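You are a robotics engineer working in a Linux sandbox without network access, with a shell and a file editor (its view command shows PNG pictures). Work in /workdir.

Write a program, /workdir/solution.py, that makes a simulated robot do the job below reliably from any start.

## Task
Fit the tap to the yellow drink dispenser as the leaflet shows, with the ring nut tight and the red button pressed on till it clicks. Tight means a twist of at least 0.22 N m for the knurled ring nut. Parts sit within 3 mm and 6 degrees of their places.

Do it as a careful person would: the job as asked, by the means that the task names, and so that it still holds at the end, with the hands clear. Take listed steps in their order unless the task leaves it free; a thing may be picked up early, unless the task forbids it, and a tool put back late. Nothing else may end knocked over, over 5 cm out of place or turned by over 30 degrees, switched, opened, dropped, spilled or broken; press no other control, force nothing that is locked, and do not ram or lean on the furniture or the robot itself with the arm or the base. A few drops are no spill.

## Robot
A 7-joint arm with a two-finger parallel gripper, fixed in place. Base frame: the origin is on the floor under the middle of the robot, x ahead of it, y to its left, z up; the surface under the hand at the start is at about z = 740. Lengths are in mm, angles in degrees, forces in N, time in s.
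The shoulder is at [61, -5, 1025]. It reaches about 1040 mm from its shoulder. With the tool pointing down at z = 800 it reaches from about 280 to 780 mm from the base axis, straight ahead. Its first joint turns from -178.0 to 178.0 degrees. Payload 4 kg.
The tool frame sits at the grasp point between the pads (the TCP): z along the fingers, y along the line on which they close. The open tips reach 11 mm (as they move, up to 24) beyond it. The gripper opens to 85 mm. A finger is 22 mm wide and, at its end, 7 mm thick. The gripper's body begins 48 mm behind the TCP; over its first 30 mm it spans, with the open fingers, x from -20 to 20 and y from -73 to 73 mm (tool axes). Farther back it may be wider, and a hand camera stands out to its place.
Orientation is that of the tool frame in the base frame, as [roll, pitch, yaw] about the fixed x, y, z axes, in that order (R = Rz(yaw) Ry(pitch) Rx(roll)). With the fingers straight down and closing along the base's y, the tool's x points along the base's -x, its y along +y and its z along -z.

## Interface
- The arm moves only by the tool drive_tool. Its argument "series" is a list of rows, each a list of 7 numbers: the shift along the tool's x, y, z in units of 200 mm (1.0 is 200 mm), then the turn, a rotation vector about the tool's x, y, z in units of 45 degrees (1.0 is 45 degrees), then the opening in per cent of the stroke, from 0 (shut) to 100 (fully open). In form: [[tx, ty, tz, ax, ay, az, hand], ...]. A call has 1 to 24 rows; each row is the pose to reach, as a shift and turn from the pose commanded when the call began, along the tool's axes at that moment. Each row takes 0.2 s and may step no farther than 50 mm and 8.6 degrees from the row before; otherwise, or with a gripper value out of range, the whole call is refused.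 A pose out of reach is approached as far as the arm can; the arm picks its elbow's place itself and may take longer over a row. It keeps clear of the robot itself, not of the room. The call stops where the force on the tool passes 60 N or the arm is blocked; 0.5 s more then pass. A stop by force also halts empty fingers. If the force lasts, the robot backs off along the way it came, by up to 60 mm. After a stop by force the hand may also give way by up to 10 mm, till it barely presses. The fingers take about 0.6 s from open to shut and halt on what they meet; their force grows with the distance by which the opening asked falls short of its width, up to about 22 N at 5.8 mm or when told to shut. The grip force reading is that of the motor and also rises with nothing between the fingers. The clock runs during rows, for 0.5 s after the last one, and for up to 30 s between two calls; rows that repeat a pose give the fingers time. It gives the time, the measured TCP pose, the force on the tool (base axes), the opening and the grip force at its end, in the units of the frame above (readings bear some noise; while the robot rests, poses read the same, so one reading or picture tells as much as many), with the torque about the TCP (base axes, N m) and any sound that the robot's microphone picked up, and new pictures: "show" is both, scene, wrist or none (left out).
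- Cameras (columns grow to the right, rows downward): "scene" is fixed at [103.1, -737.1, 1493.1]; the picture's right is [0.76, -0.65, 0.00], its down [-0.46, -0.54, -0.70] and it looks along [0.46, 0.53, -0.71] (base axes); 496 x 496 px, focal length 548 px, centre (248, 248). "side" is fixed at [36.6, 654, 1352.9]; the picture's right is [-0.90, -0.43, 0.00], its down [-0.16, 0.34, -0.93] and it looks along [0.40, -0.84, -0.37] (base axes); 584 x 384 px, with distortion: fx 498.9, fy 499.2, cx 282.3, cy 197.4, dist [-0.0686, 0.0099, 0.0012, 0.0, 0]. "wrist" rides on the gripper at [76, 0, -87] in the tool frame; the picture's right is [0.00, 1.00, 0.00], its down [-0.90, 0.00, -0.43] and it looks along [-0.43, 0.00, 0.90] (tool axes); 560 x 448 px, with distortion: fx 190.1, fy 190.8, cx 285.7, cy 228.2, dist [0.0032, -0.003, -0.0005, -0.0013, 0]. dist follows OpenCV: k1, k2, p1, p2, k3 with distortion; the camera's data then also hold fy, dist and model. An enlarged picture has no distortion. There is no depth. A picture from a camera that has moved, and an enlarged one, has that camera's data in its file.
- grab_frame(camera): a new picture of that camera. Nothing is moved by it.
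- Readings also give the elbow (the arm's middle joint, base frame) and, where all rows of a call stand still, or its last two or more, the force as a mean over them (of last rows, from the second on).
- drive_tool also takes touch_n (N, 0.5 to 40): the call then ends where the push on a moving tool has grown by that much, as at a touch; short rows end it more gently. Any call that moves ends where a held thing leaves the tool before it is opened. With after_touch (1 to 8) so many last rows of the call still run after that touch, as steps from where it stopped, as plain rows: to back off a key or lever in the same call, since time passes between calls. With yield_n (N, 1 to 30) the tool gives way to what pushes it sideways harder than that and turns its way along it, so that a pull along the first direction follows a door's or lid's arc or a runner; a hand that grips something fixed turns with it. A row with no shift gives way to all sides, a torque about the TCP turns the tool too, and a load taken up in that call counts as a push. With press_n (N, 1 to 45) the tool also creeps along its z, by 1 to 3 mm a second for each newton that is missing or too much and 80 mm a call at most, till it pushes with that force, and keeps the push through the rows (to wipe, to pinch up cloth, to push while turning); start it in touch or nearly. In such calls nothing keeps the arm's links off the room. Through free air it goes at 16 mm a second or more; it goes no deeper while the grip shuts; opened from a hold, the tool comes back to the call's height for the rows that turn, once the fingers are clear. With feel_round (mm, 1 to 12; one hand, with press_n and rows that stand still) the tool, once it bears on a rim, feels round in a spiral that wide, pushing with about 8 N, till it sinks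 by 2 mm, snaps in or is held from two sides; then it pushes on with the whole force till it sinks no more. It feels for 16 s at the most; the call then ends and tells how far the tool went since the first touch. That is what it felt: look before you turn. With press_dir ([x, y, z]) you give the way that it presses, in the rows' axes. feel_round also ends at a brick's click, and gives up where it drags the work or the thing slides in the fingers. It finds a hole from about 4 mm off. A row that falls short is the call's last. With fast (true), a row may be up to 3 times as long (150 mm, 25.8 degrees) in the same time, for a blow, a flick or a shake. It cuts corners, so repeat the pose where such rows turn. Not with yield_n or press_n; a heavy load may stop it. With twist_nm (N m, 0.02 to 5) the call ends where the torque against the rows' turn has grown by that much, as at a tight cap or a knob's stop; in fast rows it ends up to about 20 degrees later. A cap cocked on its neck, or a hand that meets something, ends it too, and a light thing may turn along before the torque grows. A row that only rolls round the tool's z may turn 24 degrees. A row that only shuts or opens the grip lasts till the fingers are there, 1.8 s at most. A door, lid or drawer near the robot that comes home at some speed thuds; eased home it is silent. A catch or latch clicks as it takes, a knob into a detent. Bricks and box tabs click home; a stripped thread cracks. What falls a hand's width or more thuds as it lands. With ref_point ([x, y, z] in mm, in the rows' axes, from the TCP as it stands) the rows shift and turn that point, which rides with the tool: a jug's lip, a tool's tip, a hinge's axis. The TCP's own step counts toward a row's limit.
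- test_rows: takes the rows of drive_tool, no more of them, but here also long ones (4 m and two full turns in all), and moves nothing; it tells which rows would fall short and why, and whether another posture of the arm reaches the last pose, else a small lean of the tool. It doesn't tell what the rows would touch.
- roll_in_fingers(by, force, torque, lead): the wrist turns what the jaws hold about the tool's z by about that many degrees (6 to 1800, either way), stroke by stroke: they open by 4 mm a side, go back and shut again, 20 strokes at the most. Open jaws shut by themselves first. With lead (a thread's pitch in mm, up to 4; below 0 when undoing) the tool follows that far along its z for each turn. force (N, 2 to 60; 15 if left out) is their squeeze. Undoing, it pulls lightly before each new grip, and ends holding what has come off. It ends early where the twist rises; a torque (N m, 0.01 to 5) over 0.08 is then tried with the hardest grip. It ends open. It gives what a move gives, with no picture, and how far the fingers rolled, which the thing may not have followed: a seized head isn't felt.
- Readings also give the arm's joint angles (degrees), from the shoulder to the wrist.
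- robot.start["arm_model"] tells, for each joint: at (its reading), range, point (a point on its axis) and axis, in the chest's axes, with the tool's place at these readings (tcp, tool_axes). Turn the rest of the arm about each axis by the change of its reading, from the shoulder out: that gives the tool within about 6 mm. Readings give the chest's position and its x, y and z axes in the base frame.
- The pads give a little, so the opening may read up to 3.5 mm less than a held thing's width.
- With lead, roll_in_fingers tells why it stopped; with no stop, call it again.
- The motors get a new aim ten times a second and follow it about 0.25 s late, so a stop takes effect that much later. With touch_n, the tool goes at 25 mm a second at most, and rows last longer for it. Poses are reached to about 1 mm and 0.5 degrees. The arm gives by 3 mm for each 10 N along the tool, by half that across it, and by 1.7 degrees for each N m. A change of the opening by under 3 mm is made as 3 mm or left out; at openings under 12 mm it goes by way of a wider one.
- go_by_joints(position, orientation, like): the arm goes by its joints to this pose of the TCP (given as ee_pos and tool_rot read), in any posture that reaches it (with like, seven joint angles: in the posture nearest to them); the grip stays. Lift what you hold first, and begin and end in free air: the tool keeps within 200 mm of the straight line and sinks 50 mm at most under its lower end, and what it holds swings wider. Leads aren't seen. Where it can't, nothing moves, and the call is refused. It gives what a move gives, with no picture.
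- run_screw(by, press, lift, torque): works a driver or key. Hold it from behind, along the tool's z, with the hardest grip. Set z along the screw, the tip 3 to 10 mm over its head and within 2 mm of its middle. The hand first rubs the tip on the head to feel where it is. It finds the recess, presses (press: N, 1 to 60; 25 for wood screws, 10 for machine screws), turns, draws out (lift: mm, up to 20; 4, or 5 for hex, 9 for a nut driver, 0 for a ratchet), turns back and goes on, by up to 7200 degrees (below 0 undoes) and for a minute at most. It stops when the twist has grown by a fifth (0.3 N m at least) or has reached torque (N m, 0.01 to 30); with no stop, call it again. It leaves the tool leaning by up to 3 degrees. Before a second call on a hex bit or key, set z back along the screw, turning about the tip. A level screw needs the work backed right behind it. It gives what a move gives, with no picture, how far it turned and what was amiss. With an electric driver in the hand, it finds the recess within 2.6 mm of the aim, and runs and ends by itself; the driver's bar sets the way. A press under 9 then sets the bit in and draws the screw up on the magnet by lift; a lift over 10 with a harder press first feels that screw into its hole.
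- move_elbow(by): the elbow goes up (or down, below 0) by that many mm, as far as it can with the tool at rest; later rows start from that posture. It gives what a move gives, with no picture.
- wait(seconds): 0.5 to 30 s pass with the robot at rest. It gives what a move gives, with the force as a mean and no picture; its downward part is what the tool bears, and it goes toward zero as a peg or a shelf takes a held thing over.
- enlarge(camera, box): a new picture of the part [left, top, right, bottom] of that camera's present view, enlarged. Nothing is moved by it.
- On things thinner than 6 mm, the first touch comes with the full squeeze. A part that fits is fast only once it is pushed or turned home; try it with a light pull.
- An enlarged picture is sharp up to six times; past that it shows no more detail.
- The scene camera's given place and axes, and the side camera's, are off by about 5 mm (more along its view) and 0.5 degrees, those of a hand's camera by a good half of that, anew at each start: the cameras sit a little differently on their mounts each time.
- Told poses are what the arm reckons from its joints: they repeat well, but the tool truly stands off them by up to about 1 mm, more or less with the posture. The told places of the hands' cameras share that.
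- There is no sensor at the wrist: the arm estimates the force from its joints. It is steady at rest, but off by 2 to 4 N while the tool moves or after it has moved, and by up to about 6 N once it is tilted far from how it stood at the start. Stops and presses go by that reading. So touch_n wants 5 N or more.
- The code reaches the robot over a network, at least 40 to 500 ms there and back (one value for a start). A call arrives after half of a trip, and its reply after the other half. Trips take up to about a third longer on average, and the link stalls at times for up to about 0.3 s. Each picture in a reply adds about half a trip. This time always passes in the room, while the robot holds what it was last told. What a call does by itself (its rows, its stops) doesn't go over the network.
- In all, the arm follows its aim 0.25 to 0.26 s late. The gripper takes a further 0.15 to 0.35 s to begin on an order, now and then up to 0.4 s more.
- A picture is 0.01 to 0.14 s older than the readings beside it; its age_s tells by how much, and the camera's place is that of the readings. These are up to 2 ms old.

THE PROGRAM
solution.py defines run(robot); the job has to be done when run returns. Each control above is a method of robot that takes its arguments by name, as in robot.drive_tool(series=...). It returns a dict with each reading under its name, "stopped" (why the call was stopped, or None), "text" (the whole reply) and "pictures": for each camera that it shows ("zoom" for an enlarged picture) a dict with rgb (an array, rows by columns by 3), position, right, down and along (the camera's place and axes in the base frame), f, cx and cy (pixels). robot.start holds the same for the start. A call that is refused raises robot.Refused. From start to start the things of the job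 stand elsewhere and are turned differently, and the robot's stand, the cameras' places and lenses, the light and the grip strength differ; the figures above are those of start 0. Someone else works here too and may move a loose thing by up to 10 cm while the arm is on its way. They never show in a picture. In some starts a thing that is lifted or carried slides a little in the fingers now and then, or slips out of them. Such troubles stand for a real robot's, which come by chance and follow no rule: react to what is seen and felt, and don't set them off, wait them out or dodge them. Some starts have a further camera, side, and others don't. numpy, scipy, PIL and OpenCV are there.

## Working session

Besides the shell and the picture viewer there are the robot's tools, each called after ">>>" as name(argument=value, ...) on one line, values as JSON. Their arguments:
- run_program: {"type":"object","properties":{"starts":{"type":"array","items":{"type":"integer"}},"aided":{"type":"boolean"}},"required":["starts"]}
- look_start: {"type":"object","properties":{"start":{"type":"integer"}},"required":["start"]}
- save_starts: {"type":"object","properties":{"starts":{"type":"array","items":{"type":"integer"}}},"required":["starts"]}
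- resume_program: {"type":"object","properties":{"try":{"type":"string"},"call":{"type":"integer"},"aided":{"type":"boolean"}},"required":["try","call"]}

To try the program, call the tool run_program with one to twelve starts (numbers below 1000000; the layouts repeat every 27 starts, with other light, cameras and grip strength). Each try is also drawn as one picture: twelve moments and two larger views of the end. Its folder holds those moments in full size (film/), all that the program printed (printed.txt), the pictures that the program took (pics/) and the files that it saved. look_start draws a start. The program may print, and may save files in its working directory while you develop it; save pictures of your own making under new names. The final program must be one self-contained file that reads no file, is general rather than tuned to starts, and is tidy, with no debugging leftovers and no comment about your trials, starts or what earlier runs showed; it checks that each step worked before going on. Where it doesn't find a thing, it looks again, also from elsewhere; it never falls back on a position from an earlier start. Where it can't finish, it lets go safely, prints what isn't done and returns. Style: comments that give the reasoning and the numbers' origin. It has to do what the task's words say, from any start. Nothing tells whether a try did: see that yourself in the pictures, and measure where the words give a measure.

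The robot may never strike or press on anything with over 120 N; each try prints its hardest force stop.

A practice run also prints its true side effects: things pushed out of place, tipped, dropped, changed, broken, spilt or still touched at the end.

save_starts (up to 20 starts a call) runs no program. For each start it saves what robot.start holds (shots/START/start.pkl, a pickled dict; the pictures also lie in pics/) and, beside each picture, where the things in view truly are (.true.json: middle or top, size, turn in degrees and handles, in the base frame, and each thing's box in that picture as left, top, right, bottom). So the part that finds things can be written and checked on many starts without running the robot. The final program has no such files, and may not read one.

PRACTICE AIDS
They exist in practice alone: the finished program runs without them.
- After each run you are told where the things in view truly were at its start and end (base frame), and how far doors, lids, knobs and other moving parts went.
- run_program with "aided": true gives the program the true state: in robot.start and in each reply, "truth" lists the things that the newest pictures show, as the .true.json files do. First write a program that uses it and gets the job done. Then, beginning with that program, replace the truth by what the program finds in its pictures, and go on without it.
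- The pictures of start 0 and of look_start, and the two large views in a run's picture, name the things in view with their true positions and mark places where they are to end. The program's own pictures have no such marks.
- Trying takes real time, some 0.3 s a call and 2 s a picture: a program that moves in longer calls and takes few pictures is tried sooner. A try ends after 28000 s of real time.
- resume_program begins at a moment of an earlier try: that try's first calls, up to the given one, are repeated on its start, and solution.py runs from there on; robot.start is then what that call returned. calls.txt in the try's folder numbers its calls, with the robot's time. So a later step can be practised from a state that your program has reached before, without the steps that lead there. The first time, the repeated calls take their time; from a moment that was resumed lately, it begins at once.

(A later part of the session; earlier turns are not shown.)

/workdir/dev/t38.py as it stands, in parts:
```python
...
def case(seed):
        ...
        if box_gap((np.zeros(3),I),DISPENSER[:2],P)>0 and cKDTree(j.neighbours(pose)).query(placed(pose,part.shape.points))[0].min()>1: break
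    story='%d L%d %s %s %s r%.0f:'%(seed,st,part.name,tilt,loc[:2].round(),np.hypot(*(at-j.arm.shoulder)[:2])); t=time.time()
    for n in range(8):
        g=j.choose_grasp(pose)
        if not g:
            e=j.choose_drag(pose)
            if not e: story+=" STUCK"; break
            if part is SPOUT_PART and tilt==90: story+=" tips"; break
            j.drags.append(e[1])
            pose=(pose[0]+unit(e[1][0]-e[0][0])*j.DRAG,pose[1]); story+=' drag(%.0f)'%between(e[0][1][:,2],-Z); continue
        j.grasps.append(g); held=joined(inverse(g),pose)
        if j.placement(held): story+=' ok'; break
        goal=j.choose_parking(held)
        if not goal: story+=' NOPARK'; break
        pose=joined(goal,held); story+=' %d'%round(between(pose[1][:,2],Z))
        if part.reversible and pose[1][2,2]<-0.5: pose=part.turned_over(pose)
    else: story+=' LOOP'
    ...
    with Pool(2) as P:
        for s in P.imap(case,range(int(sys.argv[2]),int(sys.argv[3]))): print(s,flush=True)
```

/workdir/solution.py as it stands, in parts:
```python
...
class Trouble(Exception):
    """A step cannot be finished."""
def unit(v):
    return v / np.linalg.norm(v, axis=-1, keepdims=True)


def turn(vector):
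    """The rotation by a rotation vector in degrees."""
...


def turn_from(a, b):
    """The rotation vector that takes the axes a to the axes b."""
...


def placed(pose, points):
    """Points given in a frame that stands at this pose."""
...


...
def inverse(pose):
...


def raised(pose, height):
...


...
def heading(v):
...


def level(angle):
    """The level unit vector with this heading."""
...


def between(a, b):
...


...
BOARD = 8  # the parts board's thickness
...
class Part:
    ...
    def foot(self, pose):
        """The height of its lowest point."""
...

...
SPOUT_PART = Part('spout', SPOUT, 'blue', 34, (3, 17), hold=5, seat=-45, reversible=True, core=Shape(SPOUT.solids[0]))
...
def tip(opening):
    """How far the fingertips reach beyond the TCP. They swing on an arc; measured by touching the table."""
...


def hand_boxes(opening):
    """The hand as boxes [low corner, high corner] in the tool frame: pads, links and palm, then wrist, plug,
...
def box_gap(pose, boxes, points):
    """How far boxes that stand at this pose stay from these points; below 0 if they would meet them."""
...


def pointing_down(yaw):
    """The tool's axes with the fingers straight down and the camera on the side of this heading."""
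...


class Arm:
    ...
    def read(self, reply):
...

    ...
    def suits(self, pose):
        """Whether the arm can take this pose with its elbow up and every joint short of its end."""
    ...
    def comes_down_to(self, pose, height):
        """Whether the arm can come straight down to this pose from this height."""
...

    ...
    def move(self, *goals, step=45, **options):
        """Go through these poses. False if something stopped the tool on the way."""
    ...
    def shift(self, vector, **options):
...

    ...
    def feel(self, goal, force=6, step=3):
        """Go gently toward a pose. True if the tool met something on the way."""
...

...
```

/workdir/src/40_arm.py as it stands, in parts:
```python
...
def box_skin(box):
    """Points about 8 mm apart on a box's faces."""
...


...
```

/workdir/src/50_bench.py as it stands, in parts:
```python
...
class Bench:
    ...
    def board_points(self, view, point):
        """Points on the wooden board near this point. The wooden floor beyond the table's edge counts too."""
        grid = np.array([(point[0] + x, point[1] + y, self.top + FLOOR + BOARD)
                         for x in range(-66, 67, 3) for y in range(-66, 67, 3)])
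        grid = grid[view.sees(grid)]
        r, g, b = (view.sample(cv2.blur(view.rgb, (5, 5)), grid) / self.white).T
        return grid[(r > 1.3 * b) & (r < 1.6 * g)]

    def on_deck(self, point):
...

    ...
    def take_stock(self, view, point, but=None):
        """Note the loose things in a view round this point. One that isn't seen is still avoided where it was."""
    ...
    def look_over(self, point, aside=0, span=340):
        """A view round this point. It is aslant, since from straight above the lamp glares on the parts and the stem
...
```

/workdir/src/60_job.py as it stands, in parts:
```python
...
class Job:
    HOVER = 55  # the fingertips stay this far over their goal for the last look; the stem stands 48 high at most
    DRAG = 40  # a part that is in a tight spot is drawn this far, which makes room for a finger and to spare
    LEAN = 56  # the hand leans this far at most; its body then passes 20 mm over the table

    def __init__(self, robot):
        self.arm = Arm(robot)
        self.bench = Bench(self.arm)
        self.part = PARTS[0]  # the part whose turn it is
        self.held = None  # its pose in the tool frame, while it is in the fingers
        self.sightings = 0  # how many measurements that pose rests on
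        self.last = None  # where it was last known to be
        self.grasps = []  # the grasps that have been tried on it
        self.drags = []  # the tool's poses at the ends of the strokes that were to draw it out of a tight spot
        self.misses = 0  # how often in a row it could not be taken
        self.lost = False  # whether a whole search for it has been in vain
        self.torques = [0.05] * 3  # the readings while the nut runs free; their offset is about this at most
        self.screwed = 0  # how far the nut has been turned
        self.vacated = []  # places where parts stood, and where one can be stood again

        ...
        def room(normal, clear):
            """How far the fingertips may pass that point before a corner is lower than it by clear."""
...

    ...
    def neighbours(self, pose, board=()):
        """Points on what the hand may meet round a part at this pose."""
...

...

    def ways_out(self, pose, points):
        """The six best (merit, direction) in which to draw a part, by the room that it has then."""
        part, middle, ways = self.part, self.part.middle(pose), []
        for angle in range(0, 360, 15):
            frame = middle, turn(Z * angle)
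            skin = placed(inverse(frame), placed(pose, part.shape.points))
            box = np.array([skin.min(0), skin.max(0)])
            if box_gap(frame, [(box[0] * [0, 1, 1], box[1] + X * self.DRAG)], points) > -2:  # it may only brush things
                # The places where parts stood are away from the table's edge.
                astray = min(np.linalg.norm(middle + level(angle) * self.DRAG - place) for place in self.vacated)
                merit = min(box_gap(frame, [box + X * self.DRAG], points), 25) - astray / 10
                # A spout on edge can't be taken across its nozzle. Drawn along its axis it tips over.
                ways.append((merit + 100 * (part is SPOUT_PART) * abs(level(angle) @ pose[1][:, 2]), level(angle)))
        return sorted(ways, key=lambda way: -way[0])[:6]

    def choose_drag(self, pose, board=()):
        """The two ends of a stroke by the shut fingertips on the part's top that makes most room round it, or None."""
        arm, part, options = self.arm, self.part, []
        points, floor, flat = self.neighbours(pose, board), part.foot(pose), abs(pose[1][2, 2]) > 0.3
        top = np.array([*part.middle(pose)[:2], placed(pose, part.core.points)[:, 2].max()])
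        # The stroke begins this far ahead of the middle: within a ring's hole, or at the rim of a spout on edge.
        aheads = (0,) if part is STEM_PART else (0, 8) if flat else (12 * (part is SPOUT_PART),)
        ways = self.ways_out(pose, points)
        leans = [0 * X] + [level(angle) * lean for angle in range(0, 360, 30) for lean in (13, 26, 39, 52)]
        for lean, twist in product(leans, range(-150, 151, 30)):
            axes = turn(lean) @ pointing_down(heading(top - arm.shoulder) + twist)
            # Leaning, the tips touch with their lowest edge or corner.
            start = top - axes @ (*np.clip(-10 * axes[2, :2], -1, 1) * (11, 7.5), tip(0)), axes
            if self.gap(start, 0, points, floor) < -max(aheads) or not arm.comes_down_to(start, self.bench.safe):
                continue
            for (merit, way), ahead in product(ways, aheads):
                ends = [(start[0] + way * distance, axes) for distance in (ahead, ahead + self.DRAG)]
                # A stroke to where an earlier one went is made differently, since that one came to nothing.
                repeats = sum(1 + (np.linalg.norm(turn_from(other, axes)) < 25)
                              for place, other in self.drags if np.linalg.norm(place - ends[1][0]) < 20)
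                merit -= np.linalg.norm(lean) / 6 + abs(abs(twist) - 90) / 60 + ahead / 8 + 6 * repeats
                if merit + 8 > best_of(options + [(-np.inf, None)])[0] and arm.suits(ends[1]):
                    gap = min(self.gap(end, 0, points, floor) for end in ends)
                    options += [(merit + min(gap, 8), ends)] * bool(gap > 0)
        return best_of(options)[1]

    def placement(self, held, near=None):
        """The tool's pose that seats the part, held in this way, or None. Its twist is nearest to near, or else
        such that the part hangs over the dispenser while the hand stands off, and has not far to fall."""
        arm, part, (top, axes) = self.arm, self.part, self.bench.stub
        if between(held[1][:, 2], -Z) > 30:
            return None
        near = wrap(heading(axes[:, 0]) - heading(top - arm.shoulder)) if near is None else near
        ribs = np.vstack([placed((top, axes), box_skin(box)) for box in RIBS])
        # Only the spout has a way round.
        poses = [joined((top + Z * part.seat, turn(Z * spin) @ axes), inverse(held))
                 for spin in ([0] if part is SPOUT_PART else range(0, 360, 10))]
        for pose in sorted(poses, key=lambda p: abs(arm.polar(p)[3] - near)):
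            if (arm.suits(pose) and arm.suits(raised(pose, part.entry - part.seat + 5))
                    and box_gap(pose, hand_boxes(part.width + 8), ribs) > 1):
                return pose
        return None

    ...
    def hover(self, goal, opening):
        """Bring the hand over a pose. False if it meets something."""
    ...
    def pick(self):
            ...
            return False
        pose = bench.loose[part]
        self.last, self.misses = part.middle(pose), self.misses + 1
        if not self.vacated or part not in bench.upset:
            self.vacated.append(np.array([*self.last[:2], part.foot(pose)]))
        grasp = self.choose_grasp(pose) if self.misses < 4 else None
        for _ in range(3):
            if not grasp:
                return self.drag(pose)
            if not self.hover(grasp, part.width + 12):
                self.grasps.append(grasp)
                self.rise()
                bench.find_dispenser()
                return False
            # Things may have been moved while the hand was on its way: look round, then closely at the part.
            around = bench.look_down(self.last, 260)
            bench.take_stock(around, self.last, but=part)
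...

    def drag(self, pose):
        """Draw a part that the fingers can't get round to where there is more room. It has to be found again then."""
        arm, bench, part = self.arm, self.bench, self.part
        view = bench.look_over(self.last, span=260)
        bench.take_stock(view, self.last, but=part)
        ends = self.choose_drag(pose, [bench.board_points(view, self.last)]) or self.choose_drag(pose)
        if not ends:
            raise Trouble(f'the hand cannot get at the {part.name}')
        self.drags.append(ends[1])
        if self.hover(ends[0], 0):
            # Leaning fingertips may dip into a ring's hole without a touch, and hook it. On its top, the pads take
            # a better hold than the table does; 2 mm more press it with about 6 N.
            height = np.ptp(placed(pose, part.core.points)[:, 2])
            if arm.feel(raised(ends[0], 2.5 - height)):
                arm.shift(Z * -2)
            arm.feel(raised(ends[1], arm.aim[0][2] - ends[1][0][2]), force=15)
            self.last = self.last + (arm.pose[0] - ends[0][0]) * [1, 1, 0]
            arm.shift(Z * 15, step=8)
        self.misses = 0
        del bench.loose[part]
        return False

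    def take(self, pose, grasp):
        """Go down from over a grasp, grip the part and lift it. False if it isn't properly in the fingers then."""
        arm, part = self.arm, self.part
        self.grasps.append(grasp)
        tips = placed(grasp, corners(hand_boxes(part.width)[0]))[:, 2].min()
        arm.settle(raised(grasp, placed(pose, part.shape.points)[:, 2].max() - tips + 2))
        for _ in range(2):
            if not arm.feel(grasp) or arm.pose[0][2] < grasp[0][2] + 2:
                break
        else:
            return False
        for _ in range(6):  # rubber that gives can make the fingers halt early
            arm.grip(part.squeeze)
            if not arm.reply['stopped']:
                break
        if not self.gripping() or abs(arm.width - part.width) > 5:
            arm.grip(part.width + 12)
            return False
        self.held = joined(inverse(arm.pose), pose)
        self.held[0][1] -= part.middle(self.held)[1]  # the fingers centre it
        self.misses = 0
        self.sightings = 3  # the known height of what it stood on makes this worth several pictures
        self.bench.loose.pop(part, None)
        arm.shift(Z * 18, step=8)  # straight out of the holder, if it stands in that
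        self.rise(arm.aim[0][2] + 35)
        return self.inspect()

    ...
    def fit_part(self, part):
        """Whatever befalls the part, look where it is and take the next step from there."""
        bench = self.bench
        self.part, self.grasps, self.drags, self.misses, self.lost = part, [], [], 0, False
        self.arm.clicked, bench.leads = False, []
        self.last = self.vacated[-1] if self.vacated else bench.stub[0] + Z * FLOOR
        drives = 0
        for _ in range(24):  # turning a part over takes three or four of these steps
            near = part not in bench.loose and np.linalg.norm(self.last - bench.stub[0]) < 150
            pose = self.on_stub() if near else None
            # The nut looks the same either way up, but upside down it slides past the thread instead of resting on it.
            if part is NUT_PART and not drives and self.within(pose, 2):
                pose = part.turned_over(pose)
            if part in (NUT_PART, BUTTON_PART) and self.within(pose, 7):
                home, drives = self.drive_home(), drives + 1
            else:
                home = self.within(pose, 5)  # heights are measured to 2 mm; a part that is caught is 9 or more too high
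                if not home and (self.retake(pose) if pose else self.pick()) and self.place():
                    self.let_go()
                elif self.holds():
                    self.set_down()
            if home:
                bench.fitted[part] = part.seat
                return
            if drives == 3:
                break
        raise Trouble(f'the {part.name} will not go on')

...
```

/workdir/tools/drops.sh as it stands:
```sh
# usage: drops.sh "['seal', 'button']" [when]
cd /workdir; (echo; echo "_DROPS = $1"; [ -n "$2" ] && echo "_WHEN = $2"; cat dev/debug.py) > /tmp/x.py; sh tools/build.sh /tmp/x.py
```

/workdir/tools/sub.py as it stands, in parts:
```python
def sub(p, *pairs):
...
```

```bash
cd /workdir && python - <<'EOF'
exec(open('tools/sub.py').read())
s=open('src/60_job.py').read()
a=s.index('    def ways_out'); b=s.index('    def placement')
new='''    def ways_out(self, pose, points):
        """The eight best (merit, direction) in which to push a part, by the room that it has then."""
        bench, part, middle, ways = self.bench, self.part, self.part.middle(pose), []
        # The dispenser's middle is away from its edges, and so are the places where parts stood from the table's.
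        havens = [placed(bench.stub, -85 * X)] if bench.on_deck(middle) else self.vacated
        for angle in range(0, 360, 15):
            frame = middle, turn(Z * angle)
            skin = placed(inverse(frame), placed(pose, part.shape.points))
            box = np.array([skin.min(0), skin.max(0)])
            if box_gap(frame, [(box[0] * [0, 1, 1], box[1] + X * self.PUSH)], points) > -2:  # it may only brush things
                astray = min(np.linalg.norm((middle + level(angle) * self.PUSH - place)[:2]) for place in havens)
                merit = min(box_gap(frame, [box + X * self.PUSH], points), 25) - astray / 8
                # A spout on edge can't be taken across its nozzle. Pushed along its axis it tips over.
                ways.append((merit + 100 * (part is SPOUT_PART) * abs(level(angle) @ pose[1][:, 2]), level(angle)))
        return sorted(ways, key=lambda way: -way[0])[:8]

    def choose_push(self, pose, board=()):
        """The two ends of a stroke in which the back of the shut fingers pushes the part into the open, or None."""
        arm, part, best = self.arm, self.part, (-np.inf, None)
        points, floor, skin = self.neighbours(pose, board), part.foot(pose), placed(pose, part.shape.points[::2])
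        # The fingertips pass just over the table or the board, or meet a spout on edge near its top.
        on_edge, top = part is SPOUT_PART and abs(pose[1][2, 2]) < 0.3, skin[:, 2].max()
        heights = [top - 7] if on_edge else [z for z in (floor + 2.5, floor + BOARD + 2.5) if z < top - 3]
        leans = sorted(product(range(-52, 53, 13), range(-26, 40, 13)), key=np.linalg.norm)  # sideways and backward
        for (merit, way), (aside, back), side, z in product(self.ways_out(pose, points), leans, (90, -90), heights):
            axes = turn(np.cross(way, Z) * back) @ turn(way * aside) @ pointing_down(heading(way) + side)
            lean = between(axes[:, 2], -Z)
            merit -= lean / 6 + (z - floor) / 4
            if lean > self.LEAN or merit + 8 < best[0]:
                continue
            # Leaning, the fingertips have a lowest edge or corner. That begins behind the part, 3 mm clear of it.
            lowest = axes @ (*np.clip(-10 * axes[2, :2], -1, 1) * (11, 7.5), tip(0))
            starts = [(np.array([*part.middle(pose)[:2], z]) - lowest - way * d, axes) for d in range(9, 40, 3)]
            start = next((start for start in starts if box_gap(start, hand_boxes(0), skin) > 3), None)
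            if not start or not arm.comes_down_to(start, self.bench.safe):
                continue
            stroke = [(start[0] + way * d, axes) for d in np.linspace(0, self.PUSH + 4, 4)]
            gap = min(self.gap(stage, 0, points, floor) for stage in stroke)
            # A stroke from where an earlier one began is made differently, since that one came to nothing.
            merit += min(gap, 8) - sum(6 + 6 * (np.linalg.norm(turn_from(other, axes)) < 25)
                                       for place, other in self.pushes if np.linalg.norm(place - start[0]) < 20)
            if gap > 0 and merit > best[0] and arm.suits(stroke[-1]):
                best = merit, (start, stroke[-1])
        return best[1]

'''
s=s[:a]+new+s[b:]
a=s.index('    def drag(self'); b=s.index('    def take(self')
new='''    def push(self, pose):
        """Push a part that the fingers can't get round to where there is more room. It has to be found again then."""
        arm, bench, part = self.arm, self.bench, self.part
        view = bench.look_over(self.last, span=260)
        bench.take_stock(view, self.last, but=part)
        ends = self.choose_push(pose, [bench.board_points(view, self.last)]) or self.choose_push(pose)
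        if not ends:
            raise Trouble(f'the hand cannot get at the {part.name}')
        start, end = ends
        self.pushes.append(start)
        if self.hover(start, 0):
            arm.feel(start)
            rest = arm.pose[0][2] - start[0][2]
            if rest < 4:  # else the fingers have come down on something
                arm.feel(raised(end, max(rest, 0)), force=12)
                self.last = self.last + (arm.pose[0] - start[0]) * [1, 1, 0]
            arm.shift(Z * 15 - 5 * unit(end[0] - start[0]) * (rest < 4), step=8)
        self.misses = 0
        del bench.loose[part]
        return False

'''
s=s[:a]+new+s[b:]
s=s.replace("    DRAG = 40  # a part that is in a tight spot is drawn this far,","    PUSH = 45  # a part that is in a tight spot is pushed this far,")
s=s.replace("        self.drags = []  # the tool's poses at the ends of the strokes that were to draw it out of a tight spot","        self.pushes = []  # the tool's poses at the start of the strokes that were to get it out of a tight spot")
s=s.replace("self.drag(pose)","self.push(pose)").replace("self.drags,","self.pushes,")
open('src/60_job.py','w').write(s)
for f in ('dev/debug.py','dev/t38.py','dev/t22.py','dev/resume.py','dev/edgetest.py'):
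    t=open(f).read().replace('choose_drag','choose_push').replace("'drag'","'push'").replace('j.drags.append(e[1])','j.pushes.append(e[0])').replace('j.DRAG','j.PUSH').replace('.drags','.pushes'); open(f,'w').write(t)
sub('src/50_bench.py','range(-66, 67, 3) for y in range(-66, 67, 3)','range(-72, 73, 3) for y in range(-72, 73, 3)')
EOF
grep -n -i "drag" src/*.py; sh tools/build.sh; awk 'length>120' solution.py; cat dev/edgetest.py; export OMP_NUM_THREADS=1 OPENBLAS_NUM_THREADS=1; time timeout 570 python dev/t38.py src 0 80 > /tmp/new2.txt; grep "STUCK\|NOPARK\|drag\|tips" /tmp/new2.txt;  grep -c STUCK /tmp/new2.txt
```

```text
1580 solution.py


# ---- dev: lay the spout on edge once
_EDGE = [True]
_cg, _cp, _pl, _fp, _lg = Job.choose_grasp, Job.choose_parking, Job.place, Job.fit_part, Job.let_go
def _cg2(self, pose, board=(), present=None):
    if self.part is SPOUT_PART and _EDGE:
        G = self.ranked_grasps(pose, self.neighbours(pose, board), (-55, -35, 35, 55), present)
        G = [g for g in G if (joined(inverse(g), pose)[1][:, 0] @ Z) < 0 and self.parkings(joined(inverse(g), pose), 90)]
        return G[0]
    return _cg(self, pose, board, present)
def _cp2(self, held):
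    if self.part is SPOUT_PART and _EDGE:
        return self.parkings(held, 90)[0]
    return _cp(self, held)
def _pl2(self):
    return False if self.part is SPOUT_PART and _EDGE else _pl(self)
def _lg2(self):
    if self.part is SPOUT_PART and _EDGE:
        _EDGE.pop(); arm = self.arm; pose = joined(arm.pose, self.held); mid = self.part.middle(pose)
        _lg(self); side = unit(np.cross(pose[1][:, 2], Z)); side *= np.sign(side @ (mid - arm.shoulder) * -1) or 1
        ax = pointing_down(heading(mid - arm.shoulder) + 90); arm.opening = 0
        a = mid - side * 26 + Z * (26 + tip(0))
        arm.travel((a + Z * 30, ax), self.bench.safe); arm.move((a, ax), step=8); arm.move((a + side * 48, ax), step=4); arm.shift(Z * 60)
        del self.bench.loose[self.part]; self.last = mid
        return
    _lg(self)
def _fp2(self, part):
    if part is NUT_PART: raise Trouble('test over')
    return _fp(self, part)
Job.choose_grasp, Job.choose_parking, Job.place, Job.fit_part, Job.let_go = _cg2, _cp2, _pl2, _fp2, _lg2
0 L11 valve stem 90 [-68. -83.] r319: STUCK (41 s)
1 L6 ring nut 90 [-21. 102.] r581: drag(29) drag(26) 90 0 ok (51 s)
2 L11 spout 90 [70.  2.] r471: tips (16 s)
6 L6 ring nut 90 [-25. -91.] r392: STUCK (38 s)
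8 L10 spout 0 [70. 40.] r669: STUCK (28 s)
9 L5 button 90 [23. 96.] r693: STUCK (21 s)
10 L10 button 90 [ 82. -49.] r704: STUCK (24 s)
12 L8 spout 90 [ 78. -54.] r354: STUCK (15 s)
17 L10 button 90 [ 75. -18.] r689: STUCK (33 s)
18 L12 spout 0 [ -1. -97.] r486: STUCK (24 s)
20 L12 spout 0 [81. 44.] r390: STUCK (35 s)
22 L10 spout 90 [ 30. 102.] r620: tips (4 s)
23 L0 valve stem 180 [-56. -85.] r504: STUCK (25 s)
24 L5 spout 0 [-9. 96.] r665: STUCK (25 s)
25 L7 seal 90 [-26.  87.] r552: STUCK (24 s)
27 L0 valve stem 0 [ 62. -42.] r629: STUCK (29 s)
29 L13 seal 0 [-38. -94.] r325: STUCK (24 s)
30 L1 spout 90 [-57.  90.] r443: tips (15 s)
31 L7 button 90 [-13. -98.] r456: drag(29) 0 ok (35 s)
34 L0 seal 0 [83. 56.] r683: STUCK (22 s)
35 L1 spout 0 [ 44. 104.] r349: drag(26) drag(29) ok (37 s)
37 L2 valve stem 180 [ 14. -84.] r482: STUCK (32 s)
38 L3 ring nut 90 [79. 19.] r573: STUCK (30 s)
39 L13 ring nut 180 [   9. -100.] r313: STUCK (39 s)
43 L7 valve stem 90 [-38. 100.] r553: drag(52) 90 0 ok (45 s)
46 L7 button 90 [69. 17.] r583: STUCK (31 s)
48 L1 spout 0 [70. 24.] r308: STUCK (31 s)
49 L0 spout 0 [ 5. 91.] r628: STUCK (19 s)
51 L5 button 90 [-43.  88.] r632: STUCK (23 s)
22
real	9m30.015s
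user	0m0.479s
sys	0m0.063s
```

```bash
cd /workdir && python - <<'EOF'
s=open('src/60_job.py').read()
a=s.index('    def choose_push'); b=s.index('    def placement')
new='''    def choose_push(self, pose, board=()):
        """The two ends of a stroke in which the back of the shut fingers pushes the part into the open, or None."""
        arm, part, best = self.arm, self.part, (-np.inf, None)
        points, floor, skin = self.neighbours(pose, board), part.foot(pose), placed(pose, part.shape.points)
        middle, top = part.middle(pose), skin[:, 2].max()
        close = points[np.linalg.norm(points - middle, axis=1) < 70]
        fingers = hand_boxes(0)[:4]
        fingers_skin = np.vstack([box_skin(box) for box in fingers])
        # The fingertips pass just over the table or the board, or meet a spout on edge near its top.
        on_edge = part is SPOUT_PART and abs(pose[1][2, 2]) < 0.3
        heights = [top - 7] if on_edge else [z for z in (floor + 2.5, floor + BOARD + 2.5) if z < top - 3]
        leans = sorted(product(range(-52, 53, 13), range(-26, 40, 13)), key=np.linalg.norm)  # sideways and backward
        for (merit, way), (aside, back), side, z in product(self.ways_out(pose, points), leans, (90, -90), heights):
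            merit -= np.hypot(aside, back) / 6 + (z - floor) / 4
            if np.hypot(aside, back) > self.LEAN or merit + 8 < best[0]:
                continue
            axes = turn(np.cross(way, Z) * back) @ turn(way * aside) @ pointing_down(heading(way) + side)
            # The fingertips' lowest edge or corner aims at the part's middle, and they begin 3 mm clear of it.
            place = np.array([*middle[:2], z]) - axes @ (*np.clip(-10 * axes[2, :2], -1, 1) * (11, 7.5), tip(0))
            front = placed((place, axes), fingers_skin)
            start = place - way * ((front[front[:, 2] < top + 4] @ way).max() - (skin @ way).min() + 3), axes
            if box_gap(start, fingers, close) < 0 or not arm.comes_down_to(start, self.bench.safe):
                continue
            stroke = [(start[0] + way * distance, axes) for distance in np.linspace(0, self.PUSH + 4, 4)]
            gap = 8
            for stage in stroke:
                gap = min(gap, self.gap(stage, 0, points, floor)) if gap > 0 else gap
            # A stroke from where an earlier one began is made differently, since that one came to nothing.
            merit += gap - sum(6 + 6 * (np.linalg.norm(turn_from(other, axes)) < 25)
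                               for place, other in self.pushes if np.linalg.norm(place - start[0]) < 20)
            if gap > 0 and merit > best[0] and arm.suits(stroke[-1]):
                best = merit, (start, stroke[-1])
        return best[1]

'''
s=s[:a]+new+s[b:]
s=s.replace('''"""The eight best (merit, direction) in which to push a part, by the room that it has then."""''','''"""Each (merit, direction) in which a part can be pushed; the one that leaves it most room comes first."""''').replace("key=lambda way: -way[0])[:8]","key=lambda way: -way[0])")
open('src/60_job.py','w').write(s)
EOF
sed -i 's/range(int(sys.argv\[2\]),int(sys.argv\[3\]))/eval(sys.argv[2])/' dev/t38.py
L=$(grep "STUCK\|drag" /tmp/old.txt | cut -d' ' -f1 | tr '\n' ','); export OMP_NUM_THREADS=1 OPENBLAS_NUM_THREADS=1; time timeout 570 python dev/t38.py src "[$L]" > /tmp/new2.txt; cat /tmp/new2.txt;  grep -c STUCK /tmp/new2.txt
```

```text
0 L11 valve stem 90 [-68. -83.] r319: STUCK (1 s)
1 L6 ring nut 90 [-21. 102.] r581: drag(29) drag(29) 90 0 ok (21 s)
2 L11 spout 90 [70.  2.] r471: tips (1 s)
6 L6 ring nut 90 [-25. -91.] r392: STUCK (3 s)
8 L10 spout 0 [70. 40.] r669: STUCK (6 s)
9 L5 button 90 [23. 96.] r693: drag(36) drag(46) drag(46) 90 0 ok (53 s)
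10 L10 button 90 [ 82. -49.] r704: STUCK (8 s)
12 L8 spout 90 [ 78. -54.] r354: tips (1 s)
17 L10 button 90 [ 75. -18.] r689: STUCK (6 s)
18 L12 spout 0 [ -1. -97.] r486: drag(29) drag(52) drag(52) drag(39) drag(39) drag(29) ok (26 s)
20 L12 spout 0 [81. 44.] r390: drag(41) STUCK (12 s)
22 L10 spout 90 [ 30. 102.] r620: tips (0 s)
23 L0 valve stem 180 [-56. -85.] r504: drag(52) drag(53) STUCK (24 s)
24 L5 spout 0 [-9. 96.] r665: drag(29) drag(36) drag(36) drag(29) ok (33 s)
25 L7 seal 90 [-26.  87.] r552: STUCK (4 s)
27 L0 valve stem 0 [ 62. -42.] r629: STUCK (14 s)
29 L13 seal 0 [-38. -94.] r325: STUCK (10 s)
30 L1 spout 90 [-57.  90.] r443: tips (0 s)
31 L7 button 90 [-13. -98.] r456: drag(29) 0 ok (7 s)
34 L0 seal 0 [83. 56.] r683: STUCK (18 s)
35 L1 spout 0 [ 44. 104.] r349: drag(26) drag(29) ok (7 s)
37 L2 valve stem 180 [ 14. -84.] r482: STUCK (10 s)
38 L3 ring nut 90 [79. 19.] r573: drag(41) 90 0 ok (20 s)
39 L13 ring nut 180 [   9. -100.] r313: STUCK (7 s)
43 L7 valve stem 90 [-38. 100.] r553: drag(39) 90 0 ok (10 s)
46 L7 button 90 [69. 17.] r583: STUCK (3 s)
48 L1 spout 0 [70. 24.] r308: STUCK (4 s)
49 L0 spout 0 [ 5. 91.] r628: drag(41) drag(36) drag(29) drag(29) drag(36) drag(26) drag(29) drag(29) LOOP (43 s)
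51 L5 button 90 [-43.  88.] r632: STUCK (3 s)
57 L0 valve stem 90 [-29. 102.] r605: drag(26) drag(29) drag(36) drag(46) 90 0 ok (27 s)
58 L7 spout 90 [-69. -95.] r408: tips (0 s)
60 L2 spout 90 [  49. -105.] r493: tips (0 s)
61 L5 spout 0 [15. 98.] r687: drag(29) drag(41) STUCK (35 s)
62 L6 valve stem 180 [ -35. -101.] r385: drag(46) 90 0 ok (21 s)
63 L6 ring nut 90 [-35. -91.] r395: STUCK (3 s)
64 L7 button 90 [  5. 106.] r587: drag(39) 0 ok (11 s)
66 L13 button 0 [  -6. -101.] r314: STUCK (11 s)
68 L6 ring nut 0 [  5. -98.] r379: STUCK (10 s)
70 L9 spout 90 [-50. -90.] r388: tips (1 s)
71 L13 spout 0 [   6. -100.] r313: drag(41) STUCK (8 s)
72 L13 button 90 [-56. -88.] r335: STUCK (2 s)
73 L11 ring nut 90 [ -50. -103.] r314: drag(41) drag(36) drag(36) 90 0 ok (27 s)
75 L9 spout 90 [78. 26.] r554: tips (1 s)
78 L10 ring nut 0 [74. 47.] r672: STUCK (14 s)
23
real	4m32.063s
user	8m34.219s
sys	0m13.996s
```

```bash
cd /workdir && python - <<'EOF'
s=open('src/60_job.py').read()
a=s.index('    def choose_push'); b=s.index('    def placement')
new='''    def choose_push(self, pose, board=()):
        """The two ends of a stroke in which the shut fingertips take the part into the open, or None.

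        On its top they would only slide, so they dip into its hole or behind it, by 4.5 mm."""
        arm, part, best = self.arm, self.part, (-np.inf, None)
        points, floor, skin = self.neighbours(pose, board), part.foot(pose), placed(pose, part.shape.points)
        aim = np.array([*part.middle(pose)[:2], skin[:, 2].max() - 4.5])
        fingers, skin = hand_boxes(0)[:4], skin[skin[:, 2] > aim[2] - 2]
        close = points[np.linalg.norm(points - aim, axis=1) < 70]
        leans = sorted(product(range(-52, 53, 13), range(-52, 27, 13)), key=np.linalg.norm)  # sideways and backward
        for (merit, way), (aside, back), side in product(self.ways_out(pose, points), leans, (0, 90, 180, 270)):
            merit -= np.hypot(aside, back) / 6
            if np.hypot(aside, back) > self.LEAN or merit + 8 < best[0]:
                continue
            axes = turn(np.cross(way, Z) * back) @ turn(way * aside) @ pointing_down(heading(way) + side)
            place = aim - axes @ (*np.clip(-10 * axes[2, :2], -1, 1) * (11, 7.5), tip(0))  # their lowest edge aims
            ahead = next((d for d in range(6, -45, -2) if box_gap((place + way * d, axes), fingers, skin) > 0.5), -45)
            ahead -= 2 * (ahead < -10)  # behind it there is room for a margin, and a round part may slip aside
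            stroke = [(place + way * (ahead + d), axes) for d in np.linspace(0, self.PUSH + 4, 4)]
            if box_gap(stroke[0], fingers, close) < 0 or not arm.comes_down_to(stroke[0], self.bench.safe):
                continue
            gap = 8
            for stage in stroke:
                gap = min(gap, self.gap(stage, 0, points, floor)) if gap > 0 else gap
            # A stroke from where an earlier one began is made differently, since that one came to nothing.
            repeats = sum(1 + (np.linalg.norm(turn_from(other, axes)) < 25)
                          for at, other in self.pushes if np.linalg.norm(at - stroke[0][0]) < 20)
            merit += gap + min(ahead, 0) / 5 - 6 * repeats
            if gap > 0 and merit > best[0] and arm.suits(stroke[-1]):
                best = merit, (stroke[0], stroke[-1])
        return best[1]

'''
s=s[:a]+new+s[b:]
a=s.index("            arm.feel(start)\n"); b=s.index("        self.misses = 0\n        del bench.loose[part]\n        return False\n\n    def take")
s=s[:a]+'''            # If they come to rest on its rim, they are eased off it, so as not to pin it to the table.
            rest = arm.feel(start) * (arm.pose[0][2] - start[0][2] + 0.5)
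            if rest < 4:
                arm.move(raised(start, rest))
                arm.feel(raised(end, rest), force=12)
                self.last = self.last + (arm.pose[0] - start[0]) * [1, 1, 0]
                arm.shift(-3 * unit(end[0] - start[0]))
            arm.shift(Z * 15, step=8)
'''+s[b:]
open('src/60_job.py','w').write(s)
EOF
sh tools/build.sh; awk 'length>120' solution.py
L=$(grep "STUCK\|drag" /tmp/old.txt | cut -d' ' -f1 | tr '\n' ','); export OMP_NUM_THREADS=1 OPENBLAS_NUM_THREADS=1; time timeout 570 python dev/t38.py src "[$L]" > /tmp/new2.txt; cat /tmp/new2.txt;  grep -c STUCK /tmp/new2.txt
```

```text
1585 solution.py
0 L11 valve stem 90 [-68. -83.] r319: drag(41) drag(29) drag(18) 0 ok (16 s)
1 L6 ring nut 90 [-21. 102.] r581: drag(29) drag(26) 90 0 ok (32 s)
2 L11 spout 90 [70.  2.] r471: tips (4 s)
6 L6 ring nut 90 [-25. -91.] r392: STUCK (5 s)
8 L10 spout 0 [70. 40.] r669: STUCK (12 s)
9 L5 button 90 [23. 96.] r693: drag(53) 90 0 ok (34 s)
10 L10 button 90 [ 82. -49.] r704: STUCK (13 s)
12 L8 spout 90 [ 78. -54.] r354: tips (2 s)
17 L10 button 90 [ 75. -18.] r689: STUCK (8 s)
18 L12 spout 0 [ -1. -97.] r486: drag(26) ok (4 s)
20 L12 spout 0 [81. 44.] r390: drag(39) ok (7 s)
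22 L10 spout 90 [ 30. 102.] r620: tips (3 s)
23 L0 valve stem 180 [-56. -85.] r504: drag(53) 90 90 90 0 ok (32 s)
24 L5 spout 0 [-9. 96.] r665: drag(39) 0 ok (7 s)
25 L7 seal 90 [-26.  87.] r552: drag(53) 0 ok (8 s)
27 L0 valve stem 0 [ 62. -42.] r629: STUCK (12 s)
29 L13 seal 0 [-38. -94.] r325: STUCK (23 s)
30 L1 spout 90 [-57.  90.] r443: tips (3 s)
31 L7 button 90 [-13. -98.] r456: drag(46) 0 ok (13 s)
34 L0 seal 0 [83. 56.] r683: STUCK (37 s)
35 L1 spout 0 [ 44. 104.] r349: drag(29) ok (3 s)
37 L2 valve stem 180 [ 14. -84.] r482: drag(53) 90 0 ok (25 s)
38 L3 ring nut 90 [79. 19.] r573: drag(46) 90 0 ok (22 s)
39 L13 ring nut 180 [   9. -100.] r313: STUCK (14 s)
43 L7 valve stem 90 [-38. 100.] r553: drag(41) 90 0 ok (9 s)
46 L7 button 90 [69. 17.] r583: STUCK (8 s)
48 L1 spout 0 [70. 24.] r308: STUCK (9 s)
49 L0 spout 0 [ 5. 91.] r628: drag(46) drag(36) 0 ok (13 s)
51 L5 button 90 [-43.  88.] r632: drag(46) STUCK (13 s)
57 L0 valve stem 90 [-29. 102.] r605: drag(29) 90 0 ok (13 s)
58 L7 spout 90 [-69. -95.] r408: tips (2 s)
60 L2 spout 90 [  49. -105.] r493: tips (2 s)
61 L5 spout 0 [15. 98.] r687: drag(46) ok (9 s)
62 L6 valve stem 180 [ -35. -101.] r385: drag(29) 90 0 ok (15 s)
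63 L6 ring nut 90 [-35. -91.] r395: STUCK (5 s)
64 L7 button 90 [  5. 106.] r587: drag(39) 0 ok (13 s)
66 L13 button 0 [  -6. -101.] r314: drag(53) ok (16 s)
68 L6 ring nut 0 [  5. -98.] r379: STUCK (16 s)
70 L9 spout 90 [-50. -90.] r388: tips (4 s)
71 L13 spout 0 [   6. -100.] r313: STUCK (12 s)
72 L13 button 90 [-56. -88.] r335: STUCK (7 s)
73 L11 ring nut 90 [ -50. -103.] r314: drag(46) 90 0 ok (16 s)
75 L9 spout 90 [78. 26.] r554: tips (2 s)
78 L10 ring nut 0 [74. 47.] r672: STUCK (24 s)
16
real	4m39.763s
user	8m52.399s
sys	0m12.401s
```

```bash
cd /workdir && wc -l src/* solution.py && ls tries 2>/dev/null | tail -5; ls; cat tools/build.sh
```

```text
    77 src/10_head.py
   179 src/20_shapes.py
   149 src/30_view.py
   200 src/40_arm.py
   376 src/50_bench.py
   604 src/60_job.py
  1585 solution.py
  3170 total
__pycache__
dev
pics
runs
shots
solution.py
src
src_v1
src_v2
src_v3
src_v4
start0
tools
cd /workdir; cat src/*.py "$@" > solution.py; python -m py_compile solution.py && wc -l solution.py
```

```bash
cd /workdir && cat src/10_head.py src/20_shapes.py
```

```text
"""Fit the tap to the drink dispenser, in the leaflet's order: seal, spout, ring nut, stem, button.

Every part is a turned shape of known size, so it is found and measured by matching its outline to the edges
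in enlarged pictures of the hand camera: on the table, again in the fingers, and once more on the dispenser.
Lengths are in mm, angles in degrees, and a pose is a pair (place, 3x3 axes).
"""
from dataclasses import dataclass
from itertools import islice, product

import cv2
import numpy as np
from scipy.ndimage import map_coordinates, maximum_filter
from scipy.optimize import least_squares, minimize
from scipy.spatial.transform import Rotation

X, Y, Z = np.eye(3)


class Trouble(Exception):
    """A step cannot be finished."""


def unit(v):
    return v / np.linalg.norm(v, axis=-1, keepdims=True)


def turn(vector):
    """The rotation by a rotation vector in degrees."""
    return Rotation.from_rotvec(vector, degrees=True).as_matrix()


def turn_from(a, b):
    """The rotation vector that takes the axes a to the axes b."""
    return Rotation.from_matrix(b @ a.T).as_rotvec(degrees=True)


def placed(pose, points):
    """Points given in a frame that stands at this pose."""
    return points @ pose[1].T + pose[0]


def joined(frame, pose):
    """A pose given in a frame, as seen from outside that frame."""
    return placed(frame, pose[0]), frame[1] @ pose[1]


def inverse(pose):
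    return -pose[0] @ pose[1], pose[1].T


def raised(pose, height):
    return pose[0] + Z * height, pose[1]


def wrap(angle):
    return (angle + 180) % 360 - 180


def heading(v):
    return np.degrees(np.arctan2(v[1], v[0]))


def level(angle):
    """The level unit vector with this heading."""
    return turn(Z * angle) @ X


def between(a, b):
    return np.degrees(np.arccos(np.clip(unit(a) @ unit(b), -1, 1)))


def swing(a, b):
    """The shortest rotation vector that takes direction a to direction b."""
    axis = np.cross(a, b)
    return axis / (np.linalg.norm(axis) + 1e-12) * between(a, b)


# ---------------------------------------------------------------------------------------------------- shapes

def side_on(eye):
    return 55 < between(eye, Z) < 125


class Lathe:
    """A turned solid, from the corners (radius, height) of its section, set at a pose in a shape's frame."""
    CELL = 0.1

    def __init__(self, corners, place=(0, 0, 0), axes=np.eye(3), blunt=(), blunt_side=None):
        self.corners = np.array(corners, float)
        self.place, self.axes = np.array(place, float), axes
        self.blunt, self.blunt_side = blunt, blunt_side or blunt  # corners that show no edge, end on and side on
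        self.low = np.array([0, self.corners[:, 1].min() - 1])
        cells = np.round((self.corners - self.low) / self.CELL).astype(np.int32)
        section = np.zeros(cells.max(0)[::-1] + 10, np.uint8)
        cv2.fillPoly(section, [cells], 1)
        # Shrunk a little, so that a point on the surface is not hidden by that same surface.
        self.section = cv2.erode(section, np.ones((5, 5), np.uint8)) > 0

    def moved(self, height):
        return Lathe(self.corners, self.place + Z * height, self.axes, self.blunt, self.blunt_side)

    def holds(self, points):
        q = (points - self.place) @ self.axes
        rows, columns = self.section.shape
        r = np.minimum(np.hypot(q[..., 0], q[..., 1]) / self.CELL + 0.5, columns - 1).astype(int)
        h = np.clip((q[..., 2] - self.low[1]) / self.CELL + 0.5, 0, rows - 1).astype(int)
        return self.section[h, r]

    @staticmethod
    def circle(r, h, gap):
        a = np.linspace(0, 2 * np.pi, max(12, int(2 * np.pi * r / gap)), endpoint=False)
        return np.c_[r * np.cos(a), r * np.sin(a), h + 0 * a], np.c_[-np.sin(a), np.cos(a), 0 * a]

    def sides(self):
        return zip(self.corners, np.roll(self.corners, -1, axis=0))

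    def edges(self, eye, gap):
        """Points on the rims and on the walls' contours as seen from eye, with the direction of their line."""
        eye = (eye - self.place) @ self.axes
        blunt = self.blunt_side if side_on(eye) else self.blunt
        lines = [self.circle(r, h, gap) for k, (r, h) in enumerate(self.corners) if r > 0 and k not in blunt]
        for (r0, h0), (r1, h1) in self.sides():
            if r0 == r1 and h1 > h0 + 2 and np.hypot(*eye[:2]) > r0 > 0:
                h = np.arange(h0 + gap / 2, h1, gap)
                for side in (-1, 1):
                    a = np.arctan2(eye[1], eye[0]) + side * np.arccos(r0 / np.hypot(*eye[:2]))
                    lines.append((np.c_[r0 * np.cos(a) + 0 * h, r0 * np.sin(a) + 0 * h, h], np.tile(Z, (len(h), 1))))
        points, directions = (np.vstack(part) for part in zip(*lines))
        return points @ self.axes.T + self.place, directions @ self.axes.T

    def skin(self, gap):
        """Points spread over the surface, with their outward normals."""
        rings = []
        for a, b in self.sides():
            count, (dr, dh) = int(np.linalg.norm(b - a) / gap + 0.5), unit(b - a)
            for k in range(count if a[0] + b[0] > 0 else 0):
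                points, tangents = self.circle(*(a + (b - a) * (k + 0.5) / count), gap)
                rings.append((points, np.cross(tangents, Z) * dh - Z * dr))
        points, normals = (np.vstack(part) for part in zip(*rings))
        return points @ self.axes.T + self.place, normals @ self.axes.T


class Shape:
    """One or more turned solids. Its z is the axis, with z = 0 at its underside."""
    RAY = np.geomspace(0.3, 90, 70)  # distances at which a line of sight is tried

    def __init__(self, *solids, hidden_by=(), afar=None):
        self.solids, self.hidden_by = solids, tuple(hidden_by)
        self.afar = afar  # a solid whose edges it shows instead when it is seen side on and from afar
        self.points, self.normals = (np.vstack(part) for part in zip(*(s.skin(2.0) for s in solids)))
        self.middle = (self.points.min(0) + self.points.max(0)) / 2

    def visible(self, points, eye):
        rays = points[:, None] + unit(eye - points)[:, None] * self.RAY[:, None]
        return ~np.any([s.holds(rays).any(1) for s in self.solids + self.hidden_by], axis=0)

    def edges(self, eye, gap):
        """The edge points that it doesn't hide from eye itself, with their directions; all in its own frame."""
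        solids = [self.afar] if self.afar and np.linalg.norm(eye) > 300 and side_on(eye) else self.solids
        points, directions = (np.vstack(part) for part in zip(*(s.edges(eye, gap) for s in solids)))
        keep = self.visible(points, eye)
        return points[keep], directions[keep]

    def outline(self, pose, view, gap):
        """Those of its edge points that this view sees when it is at this pose."""
        points, directions = self.edges(np.linalg.solve(pose[1], view.eye - pose[0]), gap)
        keep = view.sees(placed(pose, points))
        return points[keep], directions[keep]

    def colours(self, pose, view):
        """The colours of points on the surfaces that face the camera."""
        eye = np.linalg.solve(pose[1], view.eye - pose[0])
        points = self.points[self.normals @ unit(eye) > 0.6]
        points = placed(pose, points[self.visible(points, eye)])
        points = points[view.sees(points)]
        return view.sample(view.rgb, points) + 1 if len(points) else np.ones((1, 3))


def ring(inner, outer, height, bevel=0.8):
    """A ring with bevelled edges. Of the lower bevels only the ends of the walls can be seen."""
    return Lathe([(inner + bevel, 0), (outer - bevel, 0), (outer, bevel), (outer, height - bevel),
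                  (outer - bevel, height), (inner + bevel, height), (inner, height - bevel), (inner, bevel)])


# All sizes were measured on the parts, in enlarged pictures from several sides.
SEAL = Shape(ring(10.6, 18, 8))
SPOUT = Shape(ring(10.6, 17, 20),
              Lathe([(4.5, 16), (6.5, 16), (6.5, 44.3), (5.8, 45), (4.5, 45)], (0, 0, 10), turn(Y * 90), blunt=(0, 1)))
# The nut's 12 knurls reach out to 18 mm; between them no round edge shows.
NUT = Shape(Lathe([(11.4, 0), (16.5, 0), (17.3, 1), (17.3, 13), (16.5, 14), (11.4, 14), (10.55, 13.1), (10.55, 0.9)],
                  blunt=(2, 3)))
# From near, the stem's spring has no straight contour; a slight taper leaves that out. From afar its coils blur
# into one, while the underside of the head fades.
STEM_FOOT = [(0, 0), (3.4, 0), (4.8, 2), (4.8, 7)]
STEM_HEAD = [(4.3, 24.3), (4.3, 30), (7.5, 30), (7.5, 38.9), (6.6, 40), (0, 40)]
STEM = Shape(Lathe([*STEM_FOOT, (4.7, 24.3), *STEM_HEAD], blunt=(3, 4, 6), blunt_side=(2, 4, 6, 8)),
             afar=Lathe([*STEM_FOOT, (5.3, 7.5), (5.3, 24), *STEM_HEAD], blunt=(2, 4, 5, 7, 8, 9)))
BUTTON = Shape(Lathe([(9.5, 0), (13.5, 0), (13.5, 17), (13.2, 17.3), (13.2, 21.3), (8, 22.7), (0, 23), (0, 18),
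                      (9.5, 18)], blunt=(3, 5, 8)))
HOLDER = Shape(ring(5.5, 12.5, 16, bevel=0.7))  # the wooden socket on the parts board
# The dispenser's threaded stub, with z = 0 at its top. The dispenser's own top is 56 below.
STUB = Shape(Lathe([(5.55, -56), (22.5, -56), (21.1, -53), (10.2, -53), (10.2, -17.6), (8.55, -16.4), (8.55, -0.8),
                    (7.9, 0), (6.75, 0), (5.55, -1.2)], blunt=(0,)))
# The dispenser, from the top of its stub, with x toward the ribs that take the spout's nozzle.
DECK, FLOOR = -56, -200  # its upper face, and the table
BAND = (-145, -32)  # the yellow band's ends
RIBS = np.array([[(23, 8, DECK), (35, 14, -32)], [(23, -14, DECK), (35, -8, -32)]])
DISPENSER = np.array([[(-172, -62, FLOOR), (50, 62, DECK)],  # the body is two boxes, for its rounded edges
                      [(-172, -72, FLOOR + 10), (52, 72, DECK - 10)],
                      [(-224, -58, FLOOR), (-172, 58, DECK - 22)], *RIBS])  # cap and handle
BOARD = 8  # the parts board's thickness


@dataclass(eq=False)
class Part:
    name: str
    shape: Shape
    tints: str
    width: float  # across the grip
    band: tuple = (0, 0)  # the heights, over its underside, between which the pads can bear on it
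    hold: float = 0  # how far the fingertips must stay over its underside for it to be fitted
    seat: float = 0  # its underside's height from the stub's top when it is home
    entry: float = 0  # the same when it first meets the stub, or the stem's head
    squeeze: float = 0  # the opening that is asked to hold it
    reversible: bool = False  # whether it fits either way up
    likeness: tuple = (0.58, 0.52)  # the least score that counts as seeing it, standing and fallen; chance gives 0.35
    falls: tuple = (20, 40, 90)  # the tilts near which it may come to rest after a fall
    core: Shape = None  # its round body, if that isn't all of it

    def __post_init__(self):
        self.core = self.core or self.shape

    def foot(self, pose):
        """The height of its lowest point."""
        return placed(pose, self.shape.points)[:, 2].min()

    def middle(self, pose):
        return placed(pose, self.core.middle)

    def turned_over(self, pose):
        return placed(pose, 2 * self.core.middle), pose[1] @ turn(X * 180)


# The seats follow from the stack: the stub's shoulder, 8 mm of seal, 20 of spout. The stem's head rests on the
# stub's top, and the 18 mm deep button on that head.
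# The seal is held lightly: a full grip flattens it to 25 mm, and then it won't pass the thread.
SEAL_PART = Part('seal', SEAL, 'black', 36, (1.8, 6.2), hold=1.2, seat=-53, squeeze=31.5, reversible=True)
SPOUT_PART = Part('spout', SPOUT, 'blue', 34, (3, 17), hold=5, seat=-45, reversible=True, core=Shape(SPOUT.solids[0]))
NUT_PART = Part('ring nut', NUT, 'plain', 36, (2, 12), hold=3.5, seat=-25)
STEM_PART = Part('valve stem', STEM, 'plain or black', 15, (31, 38), hold=32.5, seat=-30, likeness=(0.48, 0.38),
                 falls=(85, 180))
BUTTON_PART = Part('button', BUTTON, 'red', 27, (2, 16), hold=8.5, seat=-8, entry=10, falls=(90, 180))
PARTS = SEAL_PART, SPOUT_PART, NUT_PART, STEM_PART, BUTTON_PART
HOLDER_PART = Part('holder', HOLDER, 'wood', 26)
```

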